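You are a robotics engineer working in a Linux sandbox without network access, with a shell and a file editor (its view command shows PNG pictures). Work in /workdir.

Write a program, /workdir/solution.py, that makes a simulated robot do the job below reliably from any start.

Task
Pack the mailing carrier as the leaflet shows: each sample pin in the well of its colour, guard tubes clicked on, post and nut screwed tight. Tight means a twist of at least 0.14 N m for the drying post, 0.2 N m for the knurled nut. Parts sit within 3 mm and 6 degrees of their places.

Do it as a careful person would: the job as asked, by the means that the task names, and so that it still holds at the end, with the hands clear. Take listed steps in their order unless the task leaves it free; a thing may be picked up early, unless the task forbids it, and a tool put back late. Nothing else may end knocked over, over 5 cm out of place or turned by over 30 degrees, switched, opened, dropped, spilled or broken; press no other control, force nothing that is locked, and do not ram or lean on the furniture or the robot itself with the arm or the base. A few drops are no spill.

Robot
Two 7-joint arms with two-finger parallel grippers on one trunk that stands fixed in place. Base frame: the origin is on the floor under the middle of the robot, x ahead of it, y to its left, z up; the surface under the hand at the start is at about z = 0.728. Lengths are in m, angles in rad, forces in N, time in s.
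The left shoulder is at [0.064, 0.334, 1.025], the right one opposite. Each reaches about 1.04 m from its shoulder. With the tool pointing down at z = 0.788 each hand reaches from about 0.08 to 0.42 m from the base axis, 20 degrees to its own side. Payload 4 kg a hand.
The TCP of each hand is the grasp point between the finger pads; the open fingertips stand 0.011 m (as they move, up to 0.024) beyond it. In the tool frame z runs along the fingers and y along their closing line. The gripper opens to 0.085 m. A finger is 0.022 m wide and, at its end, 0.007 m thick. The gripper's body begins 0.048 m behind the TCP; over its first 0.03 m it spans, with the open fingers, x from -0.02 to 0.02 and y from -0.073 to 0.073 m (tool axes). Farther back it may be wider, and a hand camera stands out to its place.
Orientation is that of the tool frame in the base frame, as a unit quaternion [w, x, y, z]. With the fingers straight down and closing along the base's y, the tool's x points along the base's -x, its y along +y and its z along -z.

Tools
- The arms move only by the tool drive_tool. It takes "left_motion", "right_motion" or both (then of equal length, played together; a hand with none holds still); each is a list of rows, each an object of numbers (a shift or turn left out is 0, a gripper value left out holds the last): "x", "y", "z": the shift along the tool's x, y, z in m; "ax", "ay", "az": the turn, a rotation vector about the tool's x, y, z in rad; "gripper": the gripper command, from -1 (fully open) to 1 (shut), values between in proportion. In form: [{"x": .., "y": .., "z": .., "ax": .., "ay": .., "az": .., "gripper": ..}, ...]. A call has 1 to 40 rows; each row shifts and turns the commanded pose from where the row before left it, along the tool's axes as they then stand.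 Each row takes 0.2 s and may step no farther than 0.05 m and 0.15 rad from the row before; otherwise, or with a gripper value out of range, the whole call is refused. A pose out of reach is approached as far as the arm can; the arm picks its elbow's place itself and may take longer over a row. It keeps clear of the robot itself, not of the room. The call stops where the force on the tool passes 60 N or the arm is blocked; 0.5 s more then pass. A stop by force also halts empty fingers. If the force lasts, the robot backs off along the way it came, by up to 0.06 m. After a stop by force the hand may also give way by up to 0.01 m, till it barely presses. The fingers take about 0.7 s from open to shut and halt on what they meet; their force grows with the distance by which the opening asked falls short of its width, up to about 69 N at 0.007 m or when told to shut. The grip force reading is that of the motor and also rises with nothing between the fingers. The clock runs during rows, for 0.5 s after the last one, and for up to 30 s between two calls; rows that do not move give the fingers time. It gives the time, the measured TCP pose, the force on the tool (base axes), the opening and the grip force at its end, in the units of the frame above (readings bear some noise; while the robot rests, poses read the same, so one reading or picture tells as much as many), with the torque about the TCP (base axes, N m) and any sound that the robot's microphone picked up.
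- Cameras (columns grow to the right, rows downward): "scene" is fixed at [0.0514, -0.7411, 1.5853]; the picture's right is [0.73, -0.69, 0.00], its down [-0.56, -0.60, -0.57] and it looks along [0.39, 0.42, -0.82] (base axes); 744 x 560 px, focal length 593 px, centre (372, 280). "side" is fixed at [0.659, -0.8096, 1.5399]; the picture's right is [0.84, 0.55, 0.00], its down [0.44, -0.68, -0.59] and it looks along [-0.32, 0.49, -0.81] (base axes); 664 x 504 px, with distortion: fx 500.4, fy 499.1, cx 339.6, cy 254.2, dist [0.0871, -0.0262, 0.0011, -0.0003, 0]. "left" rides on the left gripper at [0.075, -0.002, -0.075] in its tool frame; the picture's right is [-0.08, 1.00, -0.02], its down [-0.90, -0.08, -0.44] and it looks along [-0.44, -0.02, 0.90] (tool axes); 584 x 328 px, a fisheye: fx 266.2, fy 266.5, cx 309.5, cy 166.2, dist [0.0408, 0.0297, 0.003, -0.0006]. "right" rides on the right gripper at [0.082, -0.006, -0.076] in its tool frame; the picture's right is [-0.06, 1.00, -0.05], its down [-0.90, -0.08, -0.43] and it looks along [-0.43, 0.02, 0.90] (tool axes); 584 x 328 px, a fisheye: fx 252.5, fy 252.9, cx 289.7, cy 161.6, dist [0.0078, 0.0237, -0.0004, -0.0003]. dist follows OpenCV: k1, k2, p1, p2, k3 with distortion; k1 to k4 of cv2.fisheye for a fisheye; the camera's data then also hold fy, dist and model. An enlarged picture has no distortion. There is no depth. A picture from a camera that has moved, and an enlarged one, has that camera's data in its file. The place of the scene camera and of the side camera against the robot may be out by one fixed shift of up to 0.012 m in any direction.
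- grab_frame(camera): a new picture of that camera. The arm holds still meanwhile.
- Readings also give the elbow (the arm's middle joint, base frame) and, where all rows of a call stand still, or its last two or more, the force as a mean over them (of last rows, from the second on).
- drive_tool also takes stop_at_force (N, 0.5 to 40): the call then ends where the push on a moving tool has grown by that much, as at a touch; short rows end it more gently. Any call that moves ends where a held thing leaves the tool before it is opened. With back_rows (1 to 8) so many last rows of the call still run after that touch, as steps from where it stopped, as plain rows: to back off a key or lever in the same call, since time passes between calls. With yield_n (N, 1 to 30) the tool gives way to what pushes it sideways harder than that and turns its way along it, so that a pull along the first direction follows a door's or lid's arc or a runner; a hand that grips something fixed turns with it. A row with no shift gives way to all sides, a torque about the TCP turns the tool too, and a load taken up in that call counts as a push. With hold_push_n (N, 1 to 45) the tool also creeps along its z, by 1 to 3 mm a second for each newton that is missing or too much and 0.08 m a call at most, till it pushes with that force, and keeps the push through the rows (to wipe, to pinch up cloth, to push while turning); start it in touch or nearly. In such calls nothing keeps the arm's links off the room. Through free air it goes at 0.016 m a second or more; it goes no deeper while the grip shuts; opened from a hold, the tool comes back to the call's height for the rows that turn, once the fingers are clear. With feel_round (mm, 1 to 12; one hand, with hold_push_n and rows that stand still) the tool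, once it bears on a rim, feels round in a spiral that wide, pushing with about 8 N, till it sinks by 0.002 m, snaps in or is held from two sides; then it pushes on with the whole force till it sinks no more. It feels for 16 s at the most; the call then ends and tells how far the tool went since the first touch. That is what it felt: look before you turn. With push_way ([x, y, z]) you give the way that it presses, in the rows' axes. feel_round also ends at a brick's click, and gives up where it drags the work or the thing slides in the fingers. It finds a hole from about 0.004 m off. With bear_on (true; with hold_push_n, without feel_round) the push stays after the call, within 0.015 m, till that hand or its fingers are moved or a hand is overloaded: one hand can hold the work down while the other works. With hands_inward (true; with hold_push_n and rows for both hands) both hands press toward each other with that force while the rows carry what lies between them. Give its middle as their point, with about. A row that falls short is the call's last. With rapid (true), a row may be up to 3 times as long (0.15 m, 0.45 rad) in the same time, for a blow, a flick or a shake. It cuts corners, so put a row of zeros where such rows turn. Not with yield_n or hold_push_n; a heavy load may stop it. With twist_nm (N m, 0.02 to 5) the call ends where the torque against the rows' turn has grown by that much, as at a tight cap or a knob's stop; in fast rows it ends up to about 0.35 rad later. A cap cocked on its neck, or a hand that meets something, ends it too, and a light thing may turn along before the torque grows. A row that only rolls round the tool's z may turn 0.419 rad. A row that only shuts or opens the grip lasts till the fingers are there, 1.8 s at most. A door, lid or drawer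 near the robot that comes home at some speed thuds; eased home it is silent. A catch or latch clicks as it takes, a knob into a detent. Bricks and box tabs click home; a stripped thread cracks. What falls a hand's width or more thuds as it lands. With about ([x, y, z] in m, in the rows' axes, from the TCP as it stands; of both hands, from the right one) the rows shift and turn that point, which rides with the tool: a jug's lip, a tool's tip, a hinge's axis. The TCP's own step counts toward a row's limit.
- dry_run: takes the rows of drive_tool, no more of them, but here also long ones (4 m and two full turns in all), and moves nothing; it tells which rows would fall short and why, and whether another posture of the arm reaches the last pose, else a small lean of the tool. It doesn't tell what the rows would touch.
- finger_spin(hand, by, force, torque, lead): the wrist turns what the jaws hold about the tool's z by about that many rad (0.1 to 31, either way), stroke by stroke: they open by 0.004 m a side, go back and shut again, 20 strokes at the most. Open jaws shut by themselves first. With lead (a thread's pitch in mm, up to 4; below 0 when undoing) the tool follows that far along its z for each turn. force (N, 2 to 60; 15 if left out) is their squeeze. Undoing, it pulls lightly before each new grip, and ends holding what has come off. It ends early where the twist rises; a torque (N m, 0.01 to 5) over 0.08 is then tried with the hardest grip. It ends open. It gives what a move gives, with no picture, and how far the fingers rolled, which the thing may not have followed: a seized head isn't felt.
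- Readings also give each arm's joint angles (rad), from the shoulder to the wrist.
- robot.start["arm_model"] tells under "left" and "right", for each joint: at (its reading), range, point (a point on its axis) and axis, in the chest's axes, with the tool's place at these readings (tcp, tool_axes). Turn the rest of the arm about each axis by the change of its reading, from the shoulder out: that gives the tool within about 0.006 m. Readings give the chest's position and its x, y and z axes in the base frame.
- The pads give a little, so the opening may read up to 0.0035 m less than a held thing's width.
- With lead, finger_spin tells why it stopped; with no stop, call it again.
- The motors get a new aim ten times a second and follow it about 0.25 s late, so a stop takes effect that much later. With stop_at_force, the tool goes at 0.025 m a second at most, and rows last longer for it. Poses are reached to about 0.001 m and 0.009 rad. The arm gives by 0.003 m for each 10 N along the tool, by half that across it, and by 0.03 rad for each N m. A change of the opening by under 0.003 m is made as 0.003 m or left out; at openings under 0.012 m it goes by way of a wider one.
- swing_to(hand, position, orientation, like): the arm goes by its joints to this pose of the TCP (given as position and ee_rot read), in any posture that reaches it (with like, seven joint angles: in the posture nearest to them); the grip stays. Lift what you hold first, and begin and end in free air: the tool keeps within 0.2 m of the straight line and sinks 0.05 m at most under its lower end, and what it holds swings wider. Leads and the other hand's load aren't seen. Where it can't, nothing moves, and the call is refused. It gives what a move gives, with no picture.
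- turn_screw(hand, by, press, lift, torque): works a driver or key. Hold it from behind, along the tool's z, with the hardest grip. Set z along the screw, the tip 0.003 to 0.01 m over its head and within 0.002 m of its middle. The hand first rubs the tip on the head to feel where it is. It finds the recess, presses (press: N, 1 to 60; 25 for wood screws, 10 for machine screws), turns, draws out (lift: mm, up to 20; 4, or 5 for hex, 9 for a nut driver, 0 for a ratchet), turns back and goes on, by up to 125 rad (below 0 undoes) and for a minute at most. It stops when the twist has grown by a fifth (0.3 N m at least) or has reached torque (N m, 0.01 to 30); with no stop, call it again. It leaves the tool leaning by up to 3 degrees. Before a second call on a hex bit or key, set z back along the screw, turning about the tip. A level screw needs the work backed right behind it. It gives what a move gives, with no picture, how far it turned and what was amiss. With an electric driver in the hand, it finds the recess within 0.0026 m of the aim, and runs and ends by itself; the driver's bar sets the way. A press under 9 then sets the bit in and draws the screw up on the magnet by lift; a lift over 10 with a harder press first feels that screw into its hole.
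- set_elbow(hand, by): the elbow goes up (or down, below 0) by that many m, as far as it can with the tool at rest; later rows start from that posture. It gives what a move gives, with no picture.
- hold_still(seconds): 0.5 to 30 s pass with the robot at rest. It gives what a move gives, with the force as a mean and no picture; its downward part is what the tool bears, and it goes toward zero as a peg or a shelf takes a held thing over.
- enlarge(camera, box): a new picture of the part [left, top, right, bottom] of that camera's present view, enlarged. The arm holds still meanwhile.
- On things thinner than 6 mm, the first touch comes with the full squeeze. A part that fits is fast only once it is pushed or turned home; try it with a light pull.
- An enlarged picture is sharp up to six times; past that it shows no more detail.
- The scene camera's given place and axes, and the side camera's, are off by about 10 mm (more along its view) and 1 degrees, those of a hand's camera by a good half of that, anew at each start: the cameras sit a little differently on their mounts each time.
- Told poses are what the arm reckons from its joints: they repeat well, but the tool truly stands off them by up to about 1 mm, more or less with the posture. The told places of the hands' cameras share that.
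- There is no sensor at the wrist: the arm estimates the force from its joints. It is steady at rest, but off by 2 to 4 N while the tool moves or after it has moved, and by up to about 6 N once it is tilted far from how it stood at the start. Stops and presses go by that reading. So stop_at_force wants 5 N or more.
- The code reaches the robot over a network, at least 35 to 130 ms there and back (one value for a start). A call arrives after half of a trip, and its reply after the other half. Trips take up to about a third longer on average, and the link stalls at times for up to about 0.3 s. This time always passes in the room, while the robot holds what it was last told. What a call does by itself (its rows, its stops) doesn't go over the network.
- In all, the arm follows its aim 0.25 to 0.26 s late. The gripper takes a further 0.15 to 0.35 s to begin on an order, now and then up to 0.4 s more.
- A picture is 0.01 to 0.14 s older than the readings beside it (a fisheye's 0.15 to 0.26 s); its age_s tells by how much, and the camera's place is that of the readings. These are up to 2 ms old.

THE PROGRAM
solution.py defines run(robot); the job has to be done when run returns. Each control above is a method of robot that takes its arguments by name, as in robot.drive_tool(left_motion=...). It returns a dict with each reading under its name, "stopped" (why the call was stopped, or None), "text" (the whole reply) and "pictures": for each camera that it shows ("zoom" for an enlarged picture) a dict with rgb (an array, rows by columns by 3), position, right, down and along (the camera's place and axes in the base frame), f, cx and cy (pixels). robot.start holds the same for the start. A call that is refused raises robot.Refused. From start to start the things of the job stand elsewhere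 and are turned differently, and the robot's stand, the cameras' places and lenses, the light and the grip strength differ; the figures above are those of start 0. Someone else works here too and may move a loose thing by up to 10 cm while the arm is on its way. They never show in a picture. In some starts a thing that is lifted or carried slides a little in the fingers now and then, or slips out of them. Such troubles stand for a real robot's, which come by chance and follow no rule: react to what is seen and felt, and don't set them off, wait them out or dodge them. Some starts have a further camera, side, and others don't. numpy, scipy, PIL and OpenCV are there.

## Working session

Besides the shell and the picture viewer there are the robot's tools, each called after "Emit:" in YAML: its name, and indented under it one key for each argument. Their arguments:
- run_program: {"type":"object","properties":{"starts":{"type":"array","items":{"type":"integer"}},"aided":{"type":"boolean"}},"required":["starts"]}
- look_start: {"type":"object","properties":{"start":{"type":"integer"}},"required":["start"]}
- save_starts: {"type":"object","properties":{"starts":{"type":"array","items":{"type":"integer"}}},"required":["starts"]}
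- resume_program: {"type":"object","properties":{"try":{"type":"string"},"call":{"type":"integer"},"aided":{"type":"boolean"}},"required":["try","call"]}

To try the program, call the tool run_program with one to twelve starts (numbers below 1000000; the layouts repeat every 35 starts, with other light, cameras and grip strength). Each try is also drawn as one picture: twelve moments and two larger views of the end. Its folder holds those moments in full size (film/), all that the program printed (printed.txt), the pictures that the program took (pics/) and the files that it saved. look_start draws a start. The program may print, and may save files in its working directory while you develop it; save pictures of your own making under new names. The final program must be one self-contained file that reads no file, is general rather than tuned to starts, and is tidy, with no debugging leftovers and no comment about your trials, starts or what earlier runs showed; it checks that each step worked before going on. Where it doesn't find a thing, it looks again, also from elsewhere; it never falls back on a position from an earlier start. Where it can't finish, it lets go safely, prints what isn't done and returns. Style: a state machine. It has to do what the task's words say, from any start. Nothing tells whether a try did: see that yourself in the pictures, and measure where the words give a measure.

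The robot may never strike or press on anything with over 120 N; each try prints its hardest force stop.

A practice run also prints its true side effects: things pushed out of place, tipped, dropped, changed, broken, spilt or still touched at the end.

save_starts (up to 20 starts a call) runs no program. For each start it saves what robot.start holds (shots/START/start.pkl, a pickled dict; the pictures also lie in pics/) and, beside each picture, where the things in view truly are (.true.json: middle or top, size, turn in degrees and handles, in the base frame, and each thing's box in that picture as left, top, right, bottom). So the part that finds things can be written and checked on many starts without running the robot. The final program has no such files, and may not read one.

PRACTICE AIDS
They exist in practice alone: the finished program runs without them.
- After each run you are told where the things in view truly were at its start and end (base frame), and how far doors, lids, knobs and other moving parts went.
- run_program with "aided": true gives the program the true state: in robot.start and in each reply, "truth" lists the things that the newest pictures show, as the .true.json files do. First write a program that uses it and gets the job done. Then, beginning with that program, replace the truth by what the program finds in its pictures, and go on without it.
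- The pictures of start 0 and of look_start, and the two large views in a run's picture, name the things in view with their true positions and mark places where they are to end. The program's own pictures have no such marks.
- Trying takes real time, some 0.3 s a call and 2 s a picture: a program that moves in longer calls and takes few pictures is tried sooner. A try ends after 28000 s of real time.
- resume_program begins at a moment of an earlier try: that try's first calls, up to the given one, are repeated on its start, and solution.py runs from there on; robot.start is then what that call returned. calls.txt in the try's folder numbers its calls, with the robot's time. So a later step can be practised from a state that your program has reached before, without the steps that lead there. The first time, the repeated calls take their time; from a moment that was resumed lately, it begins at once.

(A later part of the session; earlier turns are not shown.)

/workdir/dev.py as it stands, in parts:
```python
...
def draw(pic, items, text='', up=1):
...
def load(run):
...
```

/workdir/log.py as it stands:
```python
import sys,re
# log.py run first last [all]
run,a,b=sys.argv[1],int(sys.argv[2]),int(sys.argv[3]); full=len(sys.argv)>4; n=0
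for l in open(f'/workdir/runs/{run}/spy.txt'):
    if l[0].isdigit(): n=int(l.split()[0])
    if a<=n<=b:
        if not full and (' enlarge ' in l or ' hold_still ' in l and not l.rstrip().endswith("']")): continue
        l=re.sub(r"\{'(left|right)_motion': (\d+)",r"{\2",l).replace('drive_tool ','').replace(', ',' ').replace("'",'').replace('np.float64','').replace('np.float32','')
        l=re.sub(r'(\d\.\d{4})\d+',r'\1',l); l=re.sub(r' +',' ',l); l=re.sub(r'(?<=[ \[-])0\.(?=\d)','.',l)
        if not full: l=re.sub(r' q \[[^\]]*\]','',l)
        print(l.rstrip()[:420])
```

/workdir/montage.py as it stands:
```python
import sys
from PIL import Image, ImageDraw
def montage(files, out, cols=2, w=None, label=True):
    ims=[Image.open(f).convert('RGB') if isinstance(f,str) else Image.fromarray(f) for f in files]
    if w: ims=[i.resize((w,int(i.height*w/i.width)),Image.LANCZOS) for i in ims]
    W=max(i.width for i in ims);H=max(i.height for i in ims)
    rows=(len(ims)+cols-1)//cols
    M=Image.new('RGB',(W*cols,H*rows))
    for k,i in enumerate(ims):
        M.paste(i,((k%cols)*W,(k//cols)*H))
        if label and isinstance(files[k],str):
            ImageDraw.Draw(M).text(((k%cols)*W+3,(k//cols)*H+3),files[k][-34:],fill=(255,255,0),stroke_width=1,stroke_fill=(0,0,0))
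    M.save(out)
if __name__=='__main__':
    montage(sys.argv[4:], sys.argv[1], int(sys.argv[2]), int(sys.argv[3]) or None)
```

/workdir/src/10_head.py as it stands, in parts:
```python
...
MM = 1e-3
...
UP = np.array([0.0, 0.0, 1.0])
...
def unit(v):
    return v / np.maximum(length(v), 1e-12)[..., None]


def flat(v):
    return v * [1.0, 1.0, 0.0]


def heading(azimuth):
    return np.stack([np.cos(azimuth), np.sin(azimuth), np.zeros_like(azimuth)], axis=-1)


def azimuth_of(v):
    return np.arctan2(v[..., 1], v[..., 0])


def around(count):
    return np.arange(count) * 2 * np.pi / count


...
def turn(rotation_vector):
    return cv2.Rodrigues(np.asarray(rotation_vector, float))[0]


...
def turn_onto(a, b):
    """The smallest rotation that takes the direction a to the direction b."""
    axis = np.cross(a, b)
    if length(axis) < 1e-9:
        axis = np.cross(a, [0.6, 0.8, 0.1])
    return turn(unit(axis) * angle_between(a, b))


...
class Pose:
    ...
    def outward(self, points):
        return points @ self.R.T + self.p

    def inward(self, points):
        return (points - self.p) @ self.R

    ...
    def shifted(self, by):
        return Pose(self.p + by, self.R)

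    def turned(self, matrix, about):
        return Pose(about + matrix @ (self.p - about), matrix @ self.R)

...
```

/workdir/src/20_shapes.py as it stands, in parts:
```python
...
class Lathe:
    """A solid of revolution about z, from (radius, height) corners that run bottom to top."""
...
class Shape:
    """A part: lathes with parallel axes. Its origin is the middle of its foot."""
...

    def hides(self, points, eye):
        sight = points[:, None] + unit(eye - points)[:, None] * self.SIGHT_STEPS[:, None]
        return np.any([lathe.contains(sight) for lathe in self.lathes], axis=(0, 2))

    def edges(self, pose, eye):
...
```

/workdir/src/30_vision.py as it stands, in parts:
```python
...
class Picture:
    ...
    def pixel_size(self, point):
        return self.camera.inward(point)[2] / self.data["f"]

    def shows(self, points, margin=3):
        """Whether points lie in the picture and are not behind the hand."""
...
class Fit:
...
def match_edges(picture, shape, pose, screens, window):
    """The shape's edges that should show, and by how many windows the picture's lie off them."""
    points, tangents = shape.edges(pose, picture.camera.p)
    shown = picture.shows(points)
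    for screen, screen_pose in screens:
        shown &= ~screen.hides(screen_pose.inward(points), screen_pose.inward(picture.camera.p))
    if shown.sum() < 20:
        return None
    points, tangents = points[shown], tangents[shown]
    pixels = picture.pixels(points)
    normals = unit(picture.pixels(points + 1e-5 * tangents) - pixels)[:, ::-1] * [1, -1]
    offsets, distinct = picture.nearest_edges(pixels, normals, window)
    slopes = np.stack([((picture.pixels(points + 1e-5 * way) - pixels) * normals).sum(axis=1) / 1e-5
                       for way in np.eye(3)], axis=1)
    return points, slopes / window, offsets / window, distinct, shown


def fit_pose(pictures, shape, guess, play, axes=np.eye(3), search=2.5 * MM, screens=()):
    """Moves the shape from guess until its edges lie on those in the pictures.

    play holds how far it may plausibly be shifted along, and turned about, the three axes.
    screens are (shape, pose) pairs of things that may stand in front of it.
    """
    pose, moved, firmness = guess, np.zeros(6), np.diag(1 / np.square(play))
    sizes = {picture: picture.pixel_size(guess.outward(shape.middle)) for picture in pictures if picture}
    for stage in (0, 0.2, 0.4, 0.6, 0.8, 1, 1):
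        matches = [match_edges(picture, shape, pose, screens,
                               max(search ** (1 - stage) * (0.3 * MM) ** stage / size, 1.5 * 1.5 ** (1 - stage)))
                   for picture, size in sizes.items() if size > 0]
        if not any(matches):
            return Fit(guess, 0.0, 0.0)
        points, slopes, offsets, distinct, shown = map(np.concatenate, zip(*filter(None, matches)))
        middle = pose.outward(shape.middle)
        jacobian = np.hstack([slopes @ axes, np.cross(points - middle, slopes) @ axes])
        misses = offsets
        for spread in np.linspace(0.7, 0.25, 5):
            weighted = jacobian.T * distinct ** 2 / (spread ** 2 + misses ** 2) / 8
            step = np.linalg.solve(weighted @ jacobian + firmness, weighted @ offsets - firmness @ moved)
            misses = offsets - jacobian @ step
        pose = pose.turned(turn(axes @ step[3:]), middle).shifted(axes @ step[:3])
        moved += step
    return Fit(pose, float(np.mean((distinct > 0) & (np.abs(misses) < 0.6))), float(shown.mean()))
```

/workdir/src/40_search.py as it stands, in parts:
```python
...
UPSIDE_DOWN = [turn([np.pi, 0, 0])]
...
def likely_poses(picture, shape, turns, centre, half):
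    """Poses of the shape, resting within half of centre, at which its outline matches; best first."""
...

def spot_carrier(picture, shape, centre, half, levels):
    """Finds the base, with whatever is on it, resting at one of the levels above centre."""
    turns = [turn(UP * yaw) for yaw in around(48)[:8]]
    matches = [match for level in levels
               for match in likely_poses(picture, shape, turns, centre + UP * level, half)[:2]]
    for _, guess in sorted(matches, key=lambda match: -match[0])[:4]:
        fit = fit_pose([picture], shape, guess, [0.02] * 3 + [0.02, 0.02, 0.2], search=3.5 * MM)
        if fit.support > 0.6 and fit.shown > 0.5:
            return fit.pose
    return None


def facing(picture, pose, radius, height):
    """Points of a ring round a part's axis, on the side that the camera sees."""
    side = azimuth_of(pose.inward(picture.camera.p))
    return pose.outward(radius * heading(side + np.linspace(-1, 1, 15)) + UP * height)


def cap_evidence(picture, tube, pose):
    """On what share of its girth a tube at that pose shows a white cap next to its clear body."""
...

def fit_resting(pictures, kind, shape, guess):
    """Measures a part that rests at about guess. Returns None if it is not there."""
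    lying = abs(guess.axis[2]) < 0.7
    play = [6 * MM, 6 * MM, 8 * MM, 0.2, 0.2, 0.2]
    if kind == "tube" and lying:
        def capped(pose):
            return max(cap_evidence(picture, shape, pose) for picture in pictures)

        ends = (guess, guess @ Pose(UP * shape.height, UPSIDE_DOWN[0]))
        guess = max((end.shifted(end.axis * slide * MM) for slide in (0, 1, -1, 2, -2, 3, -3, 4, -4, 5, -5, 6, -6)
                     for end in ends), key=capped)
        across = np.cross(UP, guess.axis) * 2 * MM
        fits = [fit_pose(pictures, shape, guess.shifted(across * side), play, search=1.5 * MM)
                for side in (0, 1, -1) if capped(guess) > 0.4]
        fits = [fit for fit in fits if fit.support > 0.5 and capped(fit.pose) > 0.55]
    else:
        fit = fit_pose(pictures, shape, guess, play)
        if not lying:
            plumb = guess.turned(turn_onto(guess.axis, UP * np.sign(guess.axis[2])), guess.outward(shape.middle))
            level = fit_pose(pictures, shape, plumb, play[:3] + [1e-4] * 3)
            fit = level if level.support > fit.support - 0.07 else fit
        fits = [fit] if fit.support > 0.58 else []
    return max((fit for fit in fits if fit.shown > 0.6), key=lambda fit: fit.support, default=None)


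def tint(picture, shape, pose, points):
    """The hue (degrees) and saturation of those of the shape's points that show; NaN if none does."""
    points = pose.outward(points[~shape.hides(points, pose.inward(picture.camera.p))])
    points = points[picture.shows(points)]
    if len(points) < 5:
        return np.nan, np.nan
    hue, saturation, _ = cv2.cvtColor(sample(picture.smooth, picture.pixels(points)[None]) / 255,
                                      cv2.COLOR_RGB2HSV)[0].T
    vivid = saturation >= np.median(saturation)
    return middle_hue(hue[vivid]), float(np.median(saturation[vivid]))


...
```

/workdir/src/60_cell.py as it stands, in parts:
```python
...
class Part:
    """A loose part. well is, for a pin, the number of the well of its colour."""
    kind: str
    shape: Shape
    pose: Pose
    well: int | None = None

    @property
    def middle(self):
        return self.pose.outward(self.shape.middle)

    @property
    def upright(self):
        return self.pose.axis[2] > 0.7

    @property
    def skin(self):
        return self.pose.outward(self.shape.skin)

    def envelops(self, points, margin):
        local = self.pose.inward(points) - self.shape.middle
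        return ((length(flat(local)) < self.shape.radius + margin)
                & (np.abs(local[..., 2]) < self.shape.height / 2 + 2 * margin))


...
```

```bash
cd /workdir && python3 log.py 008_start11 262 317 | cut -c1-330 | grep -v "# plan"; grep -E "^(177|179|180|183|192|194|234|236) " runs/008_start11/spy.txt | sed 's/.* q /q /' | cut -c1-300; ls runs/008_start11/
```

```text
262 392.6 click r {6 hold_push_n: 12 push_way: [-.0079 -.0010 .9999]} p [.6499 -.0031 .8112] F [-1.7 -1.9 12.6] M [.07 .18 .0] w .0223 31.2
 # fit measure_load pic 87 sup .88 shown .89 moved [ .01 .01 -.01] deg .01
 # fit measure_carrier pic 88 sup .79 shown .48 moved [-.12 .07 -.06] deg .0
 # pushed 12 [.89 .54 2.1 ]
266 395.8 click r {6 hold_push_n: 25 push_way: [-.0118 -.0015 .9999]} p [.6502 -.0035 .8103] F [-5.7 -4.6 24.3] M [-.05 .36 -.07] w .0223 30.7 [heard: snap]
 # fit measure_load pic 89 sup .88 shown .89 moved [-.04 .01 -.08] deg .69
 # fit measure_carrier pic 90 sup .8 shown .47 moved [ .02 -.09 .25] deg .0
 # pushed 25 [.79 .35 1.06]
270 398.9 click r {6 hold_push_n: 40 push_way: [-.0118 -.0015 .9999]} p [.6523 -.0027 .8092] F [-10.5 -8.2 40.4] M [-.09 .18 .01] w .0223 30.7
 # fit measure_load pic 91 sup .86 shown .97 moved [-.77 .04 -1.7 ] deg 3.84
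 # fit measure_carrier pic 92 sup .78 shown .45 moved [ .02 -.13 -.16] deg .0
 # pushed 40 [1.59 .25 1.39]
274 402.2 check/let_go/grip r {1} p [.6519 -.003 .8094] F [.1 .2 1.1] M [-.03 .0 .05] w .0344 .1
275 403.9 check/rise r {5} p [.6497 -.0035 .8297] F [.6 .1 -.9] M [.01 .08 -.06] w .0344 .0
 # fit measure_carrier pic 93 sup .67 shown .64 moved [ .05 .18 -.13] deg .0
 # fit check pic 94 sup .91 shown 1.0 moved [-.03 .01 1.34] deg .12
 # checked tube [-.03 -.02 1.34] .12 .91
279 409.8 approach/travel r {19} p [.4694 -.1038 .8297] F [2.0 -.6 -.6] M [.06 .19 .06] w .0344 .0
 # fit approach pic 95 sup .95 shown 1.0 moved [-1.4 2.01 -.07] deg 4.73
 # fit approach pic 95 sup .37 shown 1.0 moved [ 1.2 -.3 -.49] deg 6.43
 # fit approach pic 95 sup .95 shown 1.0 moved [-2.17 .2 -.14] deg 4.75
282 412.0 take/travel r {1} p [.4694 -.1022 .831] F [1.5 -.3 -.9] M [-.04 .03 .07] w .0344 .2
283 413.1 take r {3} p [.4701 -.1017 .7896] F [.6 -.7 1.2] M [.04 .15 .01] w .0344 .0
286 415.2 recover/rise r {2} p [.4701 -.1018 .8305] F [.2 -.4 -.2] M [-.01 -.06 .08] w .0344 .0
287 416.2 approach/travel r {1} p [.4689 -.102 .831] F [1.0 -.8 -.5] M [.02 .03 .0] w .0344 .1
 # fit approach pic 97 sup .94 shown 1.0 moved [ .13 -.06 .09] deg .07
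 # fit approach pic 97 sup .89 shown 1.0 moved [.83 1.76 .21] deg .24
 # fit approach pic 97 sup .92 shown 1.0 moved [-.73 -1.77 .16] deg .21
290 418.3 take/travel r {1} p [.4702 -.1015 .8312] F [.2 -.8 -.8] M [.08 -.12 .05] w .0344 .0
291 419.4 take r {3} p [.4694 -.1016 .7902] F [1.2 -.3 .0] M [.01 .16 .05] w .0344 .1
294 421.5 recover/rise r {2} p [.4698 -.1022 .8309] F [.4 -.4 -1.4] M [.04 -.06 .05] w .0344 .1
295 422.5 approach/travel r {1} p [.4695 -.102 .8306] F [.4 -.4 -1.3] M [.07 -.07 .04] w .0344 .1
 # fit approach pic 99 sup .95 shown 1.0 moved [-.11 -.02 .19] deg .04
 # fit approach pic 99 sup .94 shown 1.0 moved [.58 1.81 .35] deg .11
 # fit approach pic 99 sup .92 shown 1.0 moved [-.98 -1.74 .28] deg .27
298 424.6 take/travel r {1} p [.4695 -.102 .8306] F [.4 -.5 -1.3] M [.07 -.07 .04] w .0344 .0
299 425.8 take r {3} p [.4695 -.1016 .7912] F [.2 -.9 1.0] M [.19 .04 .12] w .0344 .1
302 427.9 recover/rise r {2} p [.4689 -.1019 .8311] F [.7 -.5 -.2] M [.04 -.03 .05] w .0344 .0
303 428.9 approach/travel r {1} p [.469 -.1019 .8311] F [.7 -.3 -.1] M [.03 -.02 .05] w .0344 .1
 # fit approach pic 101 sup .96 shown 1.0 moved [ .17 .15 -.24] deg .06
 # fit approach pic 101 sup .81 shown 1.0 moved [ 1.24 1.65 -.71] deg .52
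 # fit approach pic 101 sup .96 shown 1.0 moved [-.67 -1.63 -.22] deg .18
306 431.0 take/travel r {1} p [.4699 -.1016 .8314] F [1.0 -.1 -.3] M [-.02 .01 .05] w .0344 .1
307 432.2 take r {3} p [.4693 -.1016 .7907] F [.5 -1.0 .9] M [.11 .12 .11] w .0344 .2
310 434.2 recover/rise r {2} p [.4692 -.1013 .8306] F [1.0 -.5 -.8] M [.05 .09 .03] w .0344 .0
311 435.2 approach/travel r {1} p [.4694 -.1022 .8308] F [.8 -.1 -.9] M [.0 -.01 .07] w .0344 .0
 # fit approach pic 103 sup .95 shown 1.0 moved [-.18 -.11 -.04] deg .06
 # fit approach pic 103 sup .95 shown 1.0 moved [.51 1.72 .11] deg .18
 # fit approach pic 103 sup .93 shown 1.0 moved [-1.05 -1.83 .03] deg .22
314 437.4 take/travel r {1} p [.4694 -.1021 .8309] F [.8 -.1 -.8] M [-.01 -.01 .07] w .0344 .1
315 438.5 take r {3} p [.4701 -.1017 .7905] F [.1 -2.3 1.3] M [.21 .01 .17] w .0344 .1
q [-0.8, 1.0, -0.8, 2.2, 1.3, -0.3, 0.2] 
q [-0.2, 0.4, -0.0, 2.1, -1.3, 0.9, 2.3] 
q [-0.2, 0.8, -0.0, 2.2, -1.8, 0.9, 3.0] 
q [-0.9, 1.3, -1.1, 2.2, -0.4, -0.1, 1.8] 
q [0.6, -0.2, 0.9, 1.9, 0.1, 1.3, -0.2] 
q [-0.3, -0.1, 0.1, 1.9, 0.0, 1.3, 0.0] 
q [1.2, 1.0, 1.3, 1.6, -1.0, 1.3, -0.6] 
q [0.6, 0.5, 0.0, 1.3, -0.0, 1.3, -1.4] 
calls.txt
film
film.png
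pics
pics.pkl
printed.txt
solution.py
spy.txt
```

```bash
cd /workdir && cat dev.py
```

```text
import glob, pickle, sys, time
for _f in sorted(glob.glob('/workdir/src/*.py')): exec(compile(open(_f).read(), _f, 'exec'))
from montage import montage
np.set_printoptions(precision=3,suppress=True,linewidth=200)
def draw(pic, items, text='', up=1):
    im=cv2.resize((255*(pic.rgb/255.)**0.7).astype(np.uint8),None,fx=up,fy=up,interpolation=cv2.INTER_CUBIC)
    for shape,pose in items:
        fin=max(0.3*MM/pic.pixel_size(pose.p),1.5)
        m=match_edges(pic,shape,pose,(),fin)
        if m is None: continue
        for u,o,d in zip(pic.pixels(m[0]),m[2],m[3]):
            cv2.circle(im,tuple(np.round(((u+.5)*up-.5)*16).astype(int).tolist()),14,(0,255,0) if d>0 and abs(o)<0.6 else (255,0,255),-1,cv2.LINE_AA,4)
    cv2.putText(im,text,(5,24),0,0.8,(0,0,0),4); cv2.putText(im,text,(5,24),0,0.8,(255,255,0),2)
    return im
from PIL import Image
import os
def load(run):
    if isinstance(run,int): run='/workdir/runs/'+('006_start1' if run==1 else f'007_start{run}')
    P,extra=pickle.load(open(run+'/pics.pkl','rb'))
    files=sorted(glob.glob(run+'/pics/*_zoom.png'),key=lambda f:int(os.path.basename(f).split('_')[0]))
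    out=[]
    for m in P:
        if m['n']>len(files): break
        d=dict(m['data']); d['rgb']=np.array(Image.open(files[m['n']-1]).convert('RGB'))
        cam,tool=Pose(*m['cam']),Pose(*m['tool'])
        pic=Picture(d,cam,tool,hand_boxes(m['opening'],tool.inward(cam.p))[:9]); pic.meta=m; pic.n=m['n']; pic.file=files[m['n']-1]
        out.append(pic)
    return out,extra
def draw_map(x, size=520):
    B=x['base'][0]; im=np.zeros((size,size,3),np.uint8); k=size*1.0
    uv=lambda p:(int(size*.43-(p[1]-B[1])*k),int(size*.5-(p[0]-B[0])*k))
    for p in x['sheet']: cv2.circle(im,uv(p),0,(120,0,120),-1)
    pts=x['edges']
    for p in pts[np.argsort(pts[:,2])]:
        h=(p[2]-B[2])*1e3
        col=(60,60,60) if h<-8 else (160,160,160) if h<4 else (0,120,255) if h<12.5 else (0,255,255) if h<22 else (0,255,0) if h<50 else (255,255,0) if h<120 else (255,120,0) if h<200 else (255,0,0)
        cv2.circle(im,uv(p),1,col,-1)
    for kind,well,p,R in x['parts']+[('base',None,*x['base'])]:
        sh=SHAPES.get(kind,SHAPES['pin']).scaled(x['scale'])
        cv2.polylines(im,[cv2.convexHull(np.array([uv(q) for q in Pose(p,R).outward(sh.skin)]))],True,(255,255,255),1)
        cv2.putText(im,kind[0]+('' if well is None else str(well)),uv(p+[0,-.018,0]),0,.4,(255,150,150),1)
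    return im
```

```bash
cd /workdir && cat > showfits.py <<'EOF'
# showfits.py run out n1 n2 ... : pictures with their last fit drawn
exec(open('/workdir/dev.py').read())
run=sys.argv[1]; pics,x=load('/workdir/runs/'+run); byn={p.n:p for p in pics}
ims=[]
for a in sys.argv[3:]:
    raw=a.endswith('r'); n=int(a.rstrip('r')); p=byn[n]
    fs=[f for f in x['fits'] if f['n']==n and not raw]
    items=[]; t=f"{n} {p.meta['by'][-1]}"
    if fs:
        f=max(fs,key=lambda f:f['support']); t+=f" {f['support']:.2f}"
        items=[(Shape(*[Lathe(*l,scale=1.0) for l in f['lathes']]),Pose(*f['pose']))]
    ims.append(draw(p,items,t))
cols=min(len(ims),int(sys.argv[2])); montage(ims,'/workdir/tmp/fits.png',cols,1320//cols if cols>2 else 560)
EOF
python3 showfits.py 008_start11 4 69 70 71 72 73 75 94r 96; python3 - <<'EOF'
import json
t=json.load(open('/workdir/shots/11/pics/000_scene.true.json'))
for o in (t if isinstance(t,list) else t.get('things',t)):
    print(str(o)[:200])
EOF
```

```text
{'name': 'carrier base', 'centre': [0.606, -0.019, 0.75], 'size': [0.141, 0.141, 0.033], 'yaw': -41.0, 'tilt': 0, 'foot_top_z': [0.733, 0.766], 'box': [369, 274, 447, 335]}
{'name': 'red sample pin', 'centre': [0.432, -0.091, 0.756], 'size': [0.023, 0.023, 0.045], 'yaw': 14.0, 'tilt': 0, 'foot_top_z': [0.733, 0.778], 'box': [307, 310, 311, 322]}
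{'name': 'yellow sample pin', 'centre': [0.732, 0.047, 0.756], 'size': [0.023, 0.023, 0.045], 'yaw': -126.0, 'tilt': 0, 'foot_top_z': [0.733, 0.778], 'box': [476, 274, 489, 294]}
{'name': 'green sample pin', 'centre': [0.414, 0.162, 0.756], 'size': [0.023, 0.023, 0.045], 'yaw': -10.0, 'tilt': 0, 'foot_top_z': [0.733, 0.778], 'box': [332, 215, 336, 228]}
{'name': 'blue sample pin', 'centre': [0.487, -0.034, 0.756], 'size': [0.023, 0.023, 0.045], 'yaw': -142.0, 'tilt': 0, 'foot_top_z': [0.733, 0.778], 'box': [336, 286, 348, 305]}
{'name': 'orange sample pin', 'centre': [0.682, 0.106, 0.756], 'size': [0.023, 0.023, 0.045], 'yaw': -134.0, 'tilt': 0, 'foot_top_z': [0.733, 0.778], 'box': [454, 249, 466, 268]}
{'name': 'purple sample pin', 'centre': [0.381, -0.076, 0.756], 'size': [0.023, 0.023, 0.045], 'yaw': -152.0, 'tilt': 0, 'foot_top_z': [0.733, 0.778], 'box': [273, 294, 280, 313]}
{'name': 'carrier cover', 'centre': [0.851, -0.172, 0.78], 'size': [0.13, 0.13, 0.094], 'yaw': 47.0, 'tilt': 0, 'foot_top_z': [0.733, 0.827], 'box': [498, 337, 587, 432]}
{'name': 'sealing washer', 'centre': [0.571, -0.149, 0.738], 'size': [0.026, 0.026, 0.008], 'yaw': -175.0, 'tilt': 0, 'foot_top_z': [0.733, 0.742], 'box': [366, 350, 381, 365]}
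{'name': 'guard tube', 'centre': [0.699, -0.25, 0.755], 'size': [0.023, 0.023, 0.034], 'yaw': 2.0, 'tilt': 90, 'foot_top_z': [0.744, 0.767], 'box': [427, 405, 450, 421]}
{'name': 'guard tube', 'centre': [0.482, -0.222, 0.745], 'size': [0.023, 0.023, 0.034], 'yaw': 27.0, 'tilt': 90, 'foot_top_z': [0.733, 0.756], 'box': [300, 371, 323, 388]}
{'name': 'guard tube', 'centre': [0.52, -0.158, 0.745], 'size': [0.023, 0.023, 0.034], 'yaw': 62.0, 'tilt': 90, 'foot_top_z': [0.733, 0.756], 'box': [332, 343, 355, 365]}
{'name': 'guard tube', 'centre': [0.481, -0.107, 0.745], 'size': [0.023, 0.023, 0.034], 'yaw': -24.0, 'tilt': 90, 'foot_top_z': [0.733, 0.756], 'box': [317, 318, 339, 338]}
{'name': 'guard tube', 'centre': [0.606, -0.313, 0.745], 'size': [0.023, 0.023, 0.034], 'yaw': 123.0, 'tilt': 90, 'foot_top_z': [0.729, 0.761], 'box': [360, 430, 385, 450]}
{'name': 'guard tube', 'centre': [0.608, -0.357, 0.745], 'size': [0.023, 0.023, 0.034], 'yaw': -124.0, 'tilt': 90, 'foot_top_z': [0.733, 0.756], 'box': [355, 452, 381, 478]}
{'name': 'drying post', 'centre': [0.544, 0.17, 0.803], 'size': [0.024, 0.024, 0.109], 'yaw': 42.0, 'tilt': 0, 'foot_top_z': [0.748, 0.857], 'box': [389, 184, 402, 232]}
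```

View /workdir/tmp/fits.png

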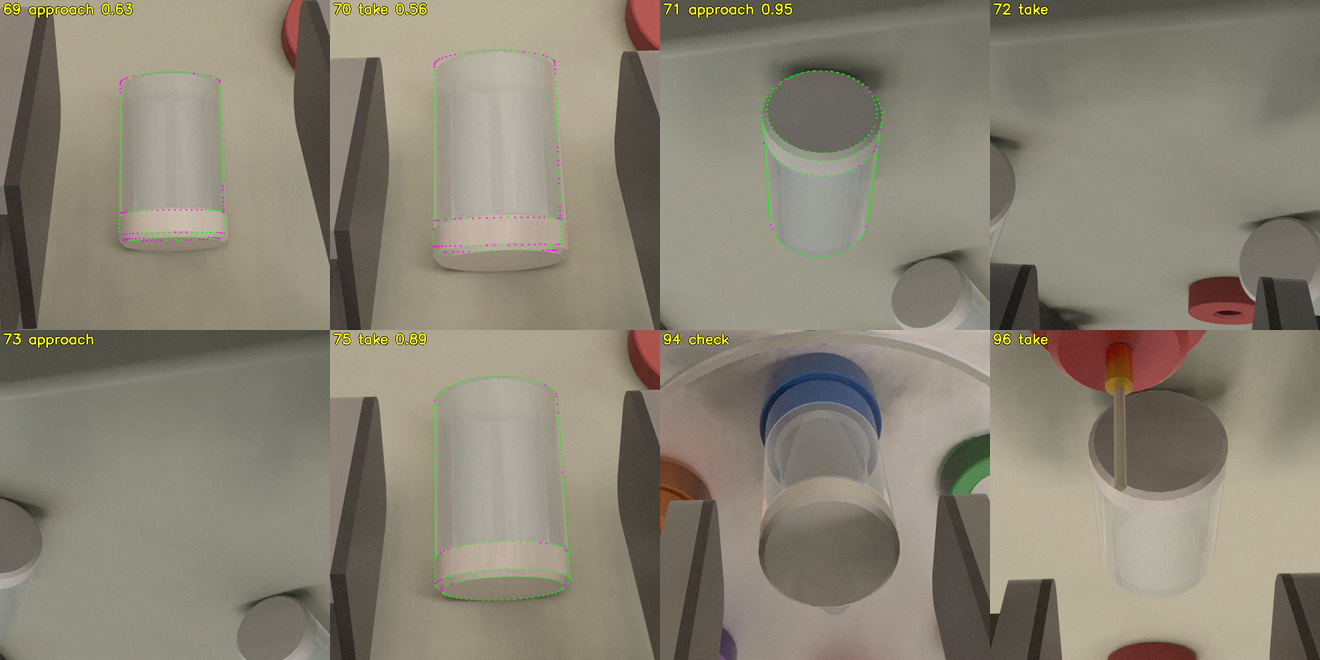

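```bash
cd /workdir && python3 - <<'EOF'
import re
def sub(path, old, new, count=1):
    s=open(path).read(); assert old in s, (path, old[:60]); open(path,'w').write(s.replace(old,new,count))
def between(path, a, b, new):
    s=open(path).read(); i=s.index(a); j=s.index(b,i) if b else len(s); open(path,'w').write(s[:i]+new+s[j:])

# ---- vision: one picture, several guesses
between('src/30_vision.py','def fit_pose(',None,'''def fit_pose(picture, shape, guess, play, axes=np.eye(3), search=2.5 * MM, screens=()):
    """Moves the shape from guess until its edges lie on those in the picture.

    play holds how far it may plausibly be shifted along, and turned about, the three axes.
    screens are parts that may stand in front of it.
    """
    pose, moved, firmness = guess, np.zeros(6), np.diag(1 / np.square(play))
    size = picture.pixel_size(guess.outward(shape.middle)) if picture else 0.0
    for stage in (0, 0.2, 0.4, 0.6, 0.8, 1, 1):
        reach = search ** (1 - stage) * (0.3 * MM) ** stage
        match = size > 0 and match_edges(picture, shape, pose, screens, max(reach / size, 1.5 ** (2 - stage)))
        if not match:
            return Fit(guess, 0.0, 0.0)
        points, slopes, offsets, distinct, shown = match
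        middle = pose.outward(shape.middle)
        jacobian = np.hstack([slopes @ axes, np.cross(points - middle, slopes) @ axes])
        misses = offsets
        for spread in np.linspace(0.7, 0.25, 5):
            weighted = jacobian.T * distinct ** 2 / (spread ** 2 + misses ** 2) / 8
            step = np.linalg.solve(weighted @ jacobian + firmness, weighted @ offsets - firmness @ moved)
            misses = offsets - jacobian @ step
        pose = pose.turned(turn(axes @ step[3:]), middle).shifted(axes @ step[:3])
        moved += step
    return Fit(pose, float(np.mean((distinct > 0) & (np.abs(misses) < 0.6))), float(shown.mean()))


def best_fit(picture, shape, guesses, play, enough=0.85, **options):
    """Fits from one guess after another, until a fit has support enough."""
    fits = []
    for guess in guesses:
        fits.append(fit_pose(picture, shape, guess, play, **options))
        if fits[-1].support > enough:
            break
    return max(fits, key=lambda fit: fit.support)


''')
sub('src/30_vision.py','''    for screen, screen_pose in screens:
        shown &= ~screen.hides(screen_pose.inward(points), screen_pose.inward(picture.camera.p))
''','''    for screen in screens:
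        shown &= ~screen.hides(points, picture.camera.p)
''')
between('src/40_search.py','def spot_carrier(','def facing(','''def spot_carrier(picture, shape, centre, half, levels, screens=()):
    """Finds the bare base's outline at one of the levels above centre, but for sixths of a turn."""
    turns = [turn(UP * yaw) for yaw in around(48)[:8]]
    matches = [match for level in levels
               for match in likely_poses(picture, shape, turns, centre + UP * level, half)[:2]]
    for _, guess in sorted(matches, key=lambda match: -match[0])[:4]:
        fit = fit_pose(picture, shape, guess, [0.02] * 3 + [0.02, 0.02, 0.2], search=3.5 * MM, screens=screens)
        if fit.support > 0.6 and fit.shown > 0.5:
            return fit.pose
    return None


''')
between('src/40_search.py','def fit_resting(','def tint(','''def fit_resting(picture, shape, guess, thorough=False):
    """Measures a part that rests at about guess: plumb or level, unless the picture says otherwise."""
    lying = abs(guess.axis[2]) < 0.7
    axis = unit(flat(guess.axis)) if lying else UP * np.sign(guess.axis[2])
    square = guess.turned(turn_onto(guess.axis, axis), guess.outward(shape.middle))
    offsets = [np.zeros(3), *(2 * MM * heading(around(6) + azimuth_of(axis)) if thorough else ())]
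    options = {"search": (1.5 if lying else 2.5) * MM}
    shifts = [6 * MM, 6 * MM, 8 * MM]
    held = best_fit(picture, shape, map(square.shifted, offsets), shifts + [1e-4, 1e-4, 0.2], **options)
    if held.support > 0.9:
        return held
    free = best_fit(picture, shape, [guess, held.pose][:1 + thorough], shifts + [0.2] * 3, **options)
    return free if free.support > held.support + 0.07 else held


def fit_lying_tube(picture, tube, guess):
    """Finds the cap's end of a tube that lies at about guess, and measures the tube. None if no cap shows."""
    def capped(pose):
        return cap_evidence(picture, tube, pose)

    ends = (guess, guess @ Pose(UP * tube.height, UPSIDE_DOWN[0]))
    guess = max((end.shifted(end.axis * slide * MM) for slide in sorted(range(-6, 7), key=abs) for end in ends),
                key=capped)
    fit = fit_resting(picture, tube, guess, thorough=True) if capped(guess) > 0.4 else None
    return fit if fit and capped(fit.pose) > 0.55 else None


''')
sub('src/60_cell.py','''    """A loose part. well is, for a pin, the number of the well of its colour."""
    kind: str
    shape: Shape
    pose: Pose
    well: int | None = None
''','''    """A part. well is, for a pin, the number of the well of its colour.

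    support tells how well it showed when last looked for; with none, it is merely kept clear of.
    """
    kind: str
    shape: Shape
    pose: Pose
    well: int | None = None
    support: float = 1.0
''')
sub('src/60_cell.py','''    def envelops(self''','''    def hides(self, points, eye):
        return self.shape.hides(self.pose.inward(points), self.pose.inward(eye))

    def envelops(self''')
EOF
sed -n 1,60p mkscenes.py; cat plantest.py; cat truth.py | head -40
```

```text
exec(open('/workdir/dev.py').read())
class R: pass
for s in map(int,sys.argv[1:]):
    pics,extra=load(s); r=R(); r.start=pickle.load(open(f'shots/{s}/start.pkl','rb'))
    cell=Cell(r); sc=extra['scale']; shapes={k:v.scaled(sc) for k,v in SHAPES.items()}
    cell.carrier=Part('base',shapes['base'],Pose(*extra['base'])); cell.table=extra['base'][0][2]
    hues={}
    for arm in cell.arms:
        H=[]
        for p in pics:
            if p.meta['radius']==0.085 and p.meta['side']==arm.side:
                f=spot_carrier(p,shapes['base'],cell.carrier.pose.p,0.04,[-.01,0,.01])
                if f:
                    f=f@Pose(np.zeros(3),turn(UP*np.round(azimuth_of((f.R.T@cell.carrier.pose.R)[:,0])/(60*DEG))*60*DEG)); H.append(well_hues(p,shapes['base'],f))
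        hues[arm]=middle_hue(H)
    sv=Survey(cell,shapes,hues,leaflet_steps(sc))
    W=[p for p in pics if p.meta['radius']==0.24]
    E=[relief(W[i:i+3],W[i].meta['point'],0.24) for i in range(0,12,3)]; sv.edges=np.vstack(E); sv.eyes=np.vstack([e*0+W[3*i].camera.p for i,e in enumerate(E)]); sv.redraw()
    sv.sheet,sv.along=leaflet_sheet(sv.edges,cell.table)
    for p in pics:
        if p.meta['radius']==0.125:
            arm=[a for a in cell.arms if a.side==p.meta['side']][0]; arm.look=lambda *a: p
            sv.scan(arm,p.meta['point'],0.11)
    print(s,len(cell.parts),len(cell.clutter),np.ptp(sv.sheet@sv.along).round(3))
    pickle.dump(dict(scale=sc,base=extra['base'],edges=sv.edges,sheet=sv.sheet,parts=[(p.kind,p.well,p.pose.p,p.pose.R) for p in cell.parts]),open(f'tmp/scene{s}.pkl','wb'))
exec(open('/workdir/dev.py').read())
class R: pass
for s in map(int,sys.argv[1:]):
    x=pickle.load(open(f'tmp/scene{s}.pkl','rb')); r=R(); r.start=pickle.load(open(f'shots/{s}/start.pkl','rb'))
    P=Packer(r); cell=P.cell; sc=x['scale']; shapes={k:v.scaled(sc) for k,v in SHAPES.items()}
    cell.carrier=Part('base',shapes['base'],Pose(*x['base'])); cell.table=x['base'][0][2]
    P.steps=leaflet_steps(sc); P.planner=Planner(cell,sc); P.survey=Survey(cell,shapes,{},P.steps); P.survey.unmapped=lambda p:False
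    cell.parts=[Part(k,shapes[k],Pose(p,Rm),w) for k,w,p,Rm in x['parts']]
    for p in cell.parts:
        low=p.skin[:,2].min()-cell.table
        if low<6: p.pose=p.pose.shifted(-UP*low)
    cell.clutter=np.vstack([x['edges'][x['edges'][:,2]>cell.table+.004],x['sheet']])
    out=[]; t0=time.time()
    for it in range(32):
        if not P.steps: break
        nxt=P.choose()
        if nxt==P.search:
            k=P.steps[0].kind; out.append(f'NO-{k}' if any(p.kind==k for p in cell.parts) else '?'); P.steps[:]=[t for t in P.steps if t.kind!=k]; continue
        p=P.plan; part=p.part
        out.append(f"{part.kind[0]}{p.grip.arm.side[0].upper()}{np.arcsin(p.grip.tool.R[2,0])/DEG:.0f}:{p.cost:.0f}")
        foot=part.skin[:,2].min()
        if abs(foot-cell.table)<.003 and all(length(flat(part.middle-q))>.02 for q in P.planner.free_places): P.planner.free_places.append(flat(part.middle)+UP*foot)
        if p.step:
            cell.carrier.shape=cell.carrier.shape.joined(part.shape,p.step.seat); cell.parts.remove(part); P.steps.remove(p.step)
        else: part.pose=p.goal@p.grip.tool.inverse()@part.pose
    print(s,round(time.time()-t0),' '.join(out))
import json,glob,sys
def truth(s):
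    seen={}
    for f in glob.glob(f'shots/{s}/pics/*.true.json'):
        for t in json.load(open(f))['things']: seen[(t['name'],tuple(t['centre']))]=t
    return sorted(seen.values(),key=lambda t:t['name'][::-1])
if __name__=='__main__':
    for t in truth(sys.argv[1]): print(t['name'],t['centre'],t['yaw'],t['tilt'],t['foot_top_z'])
```

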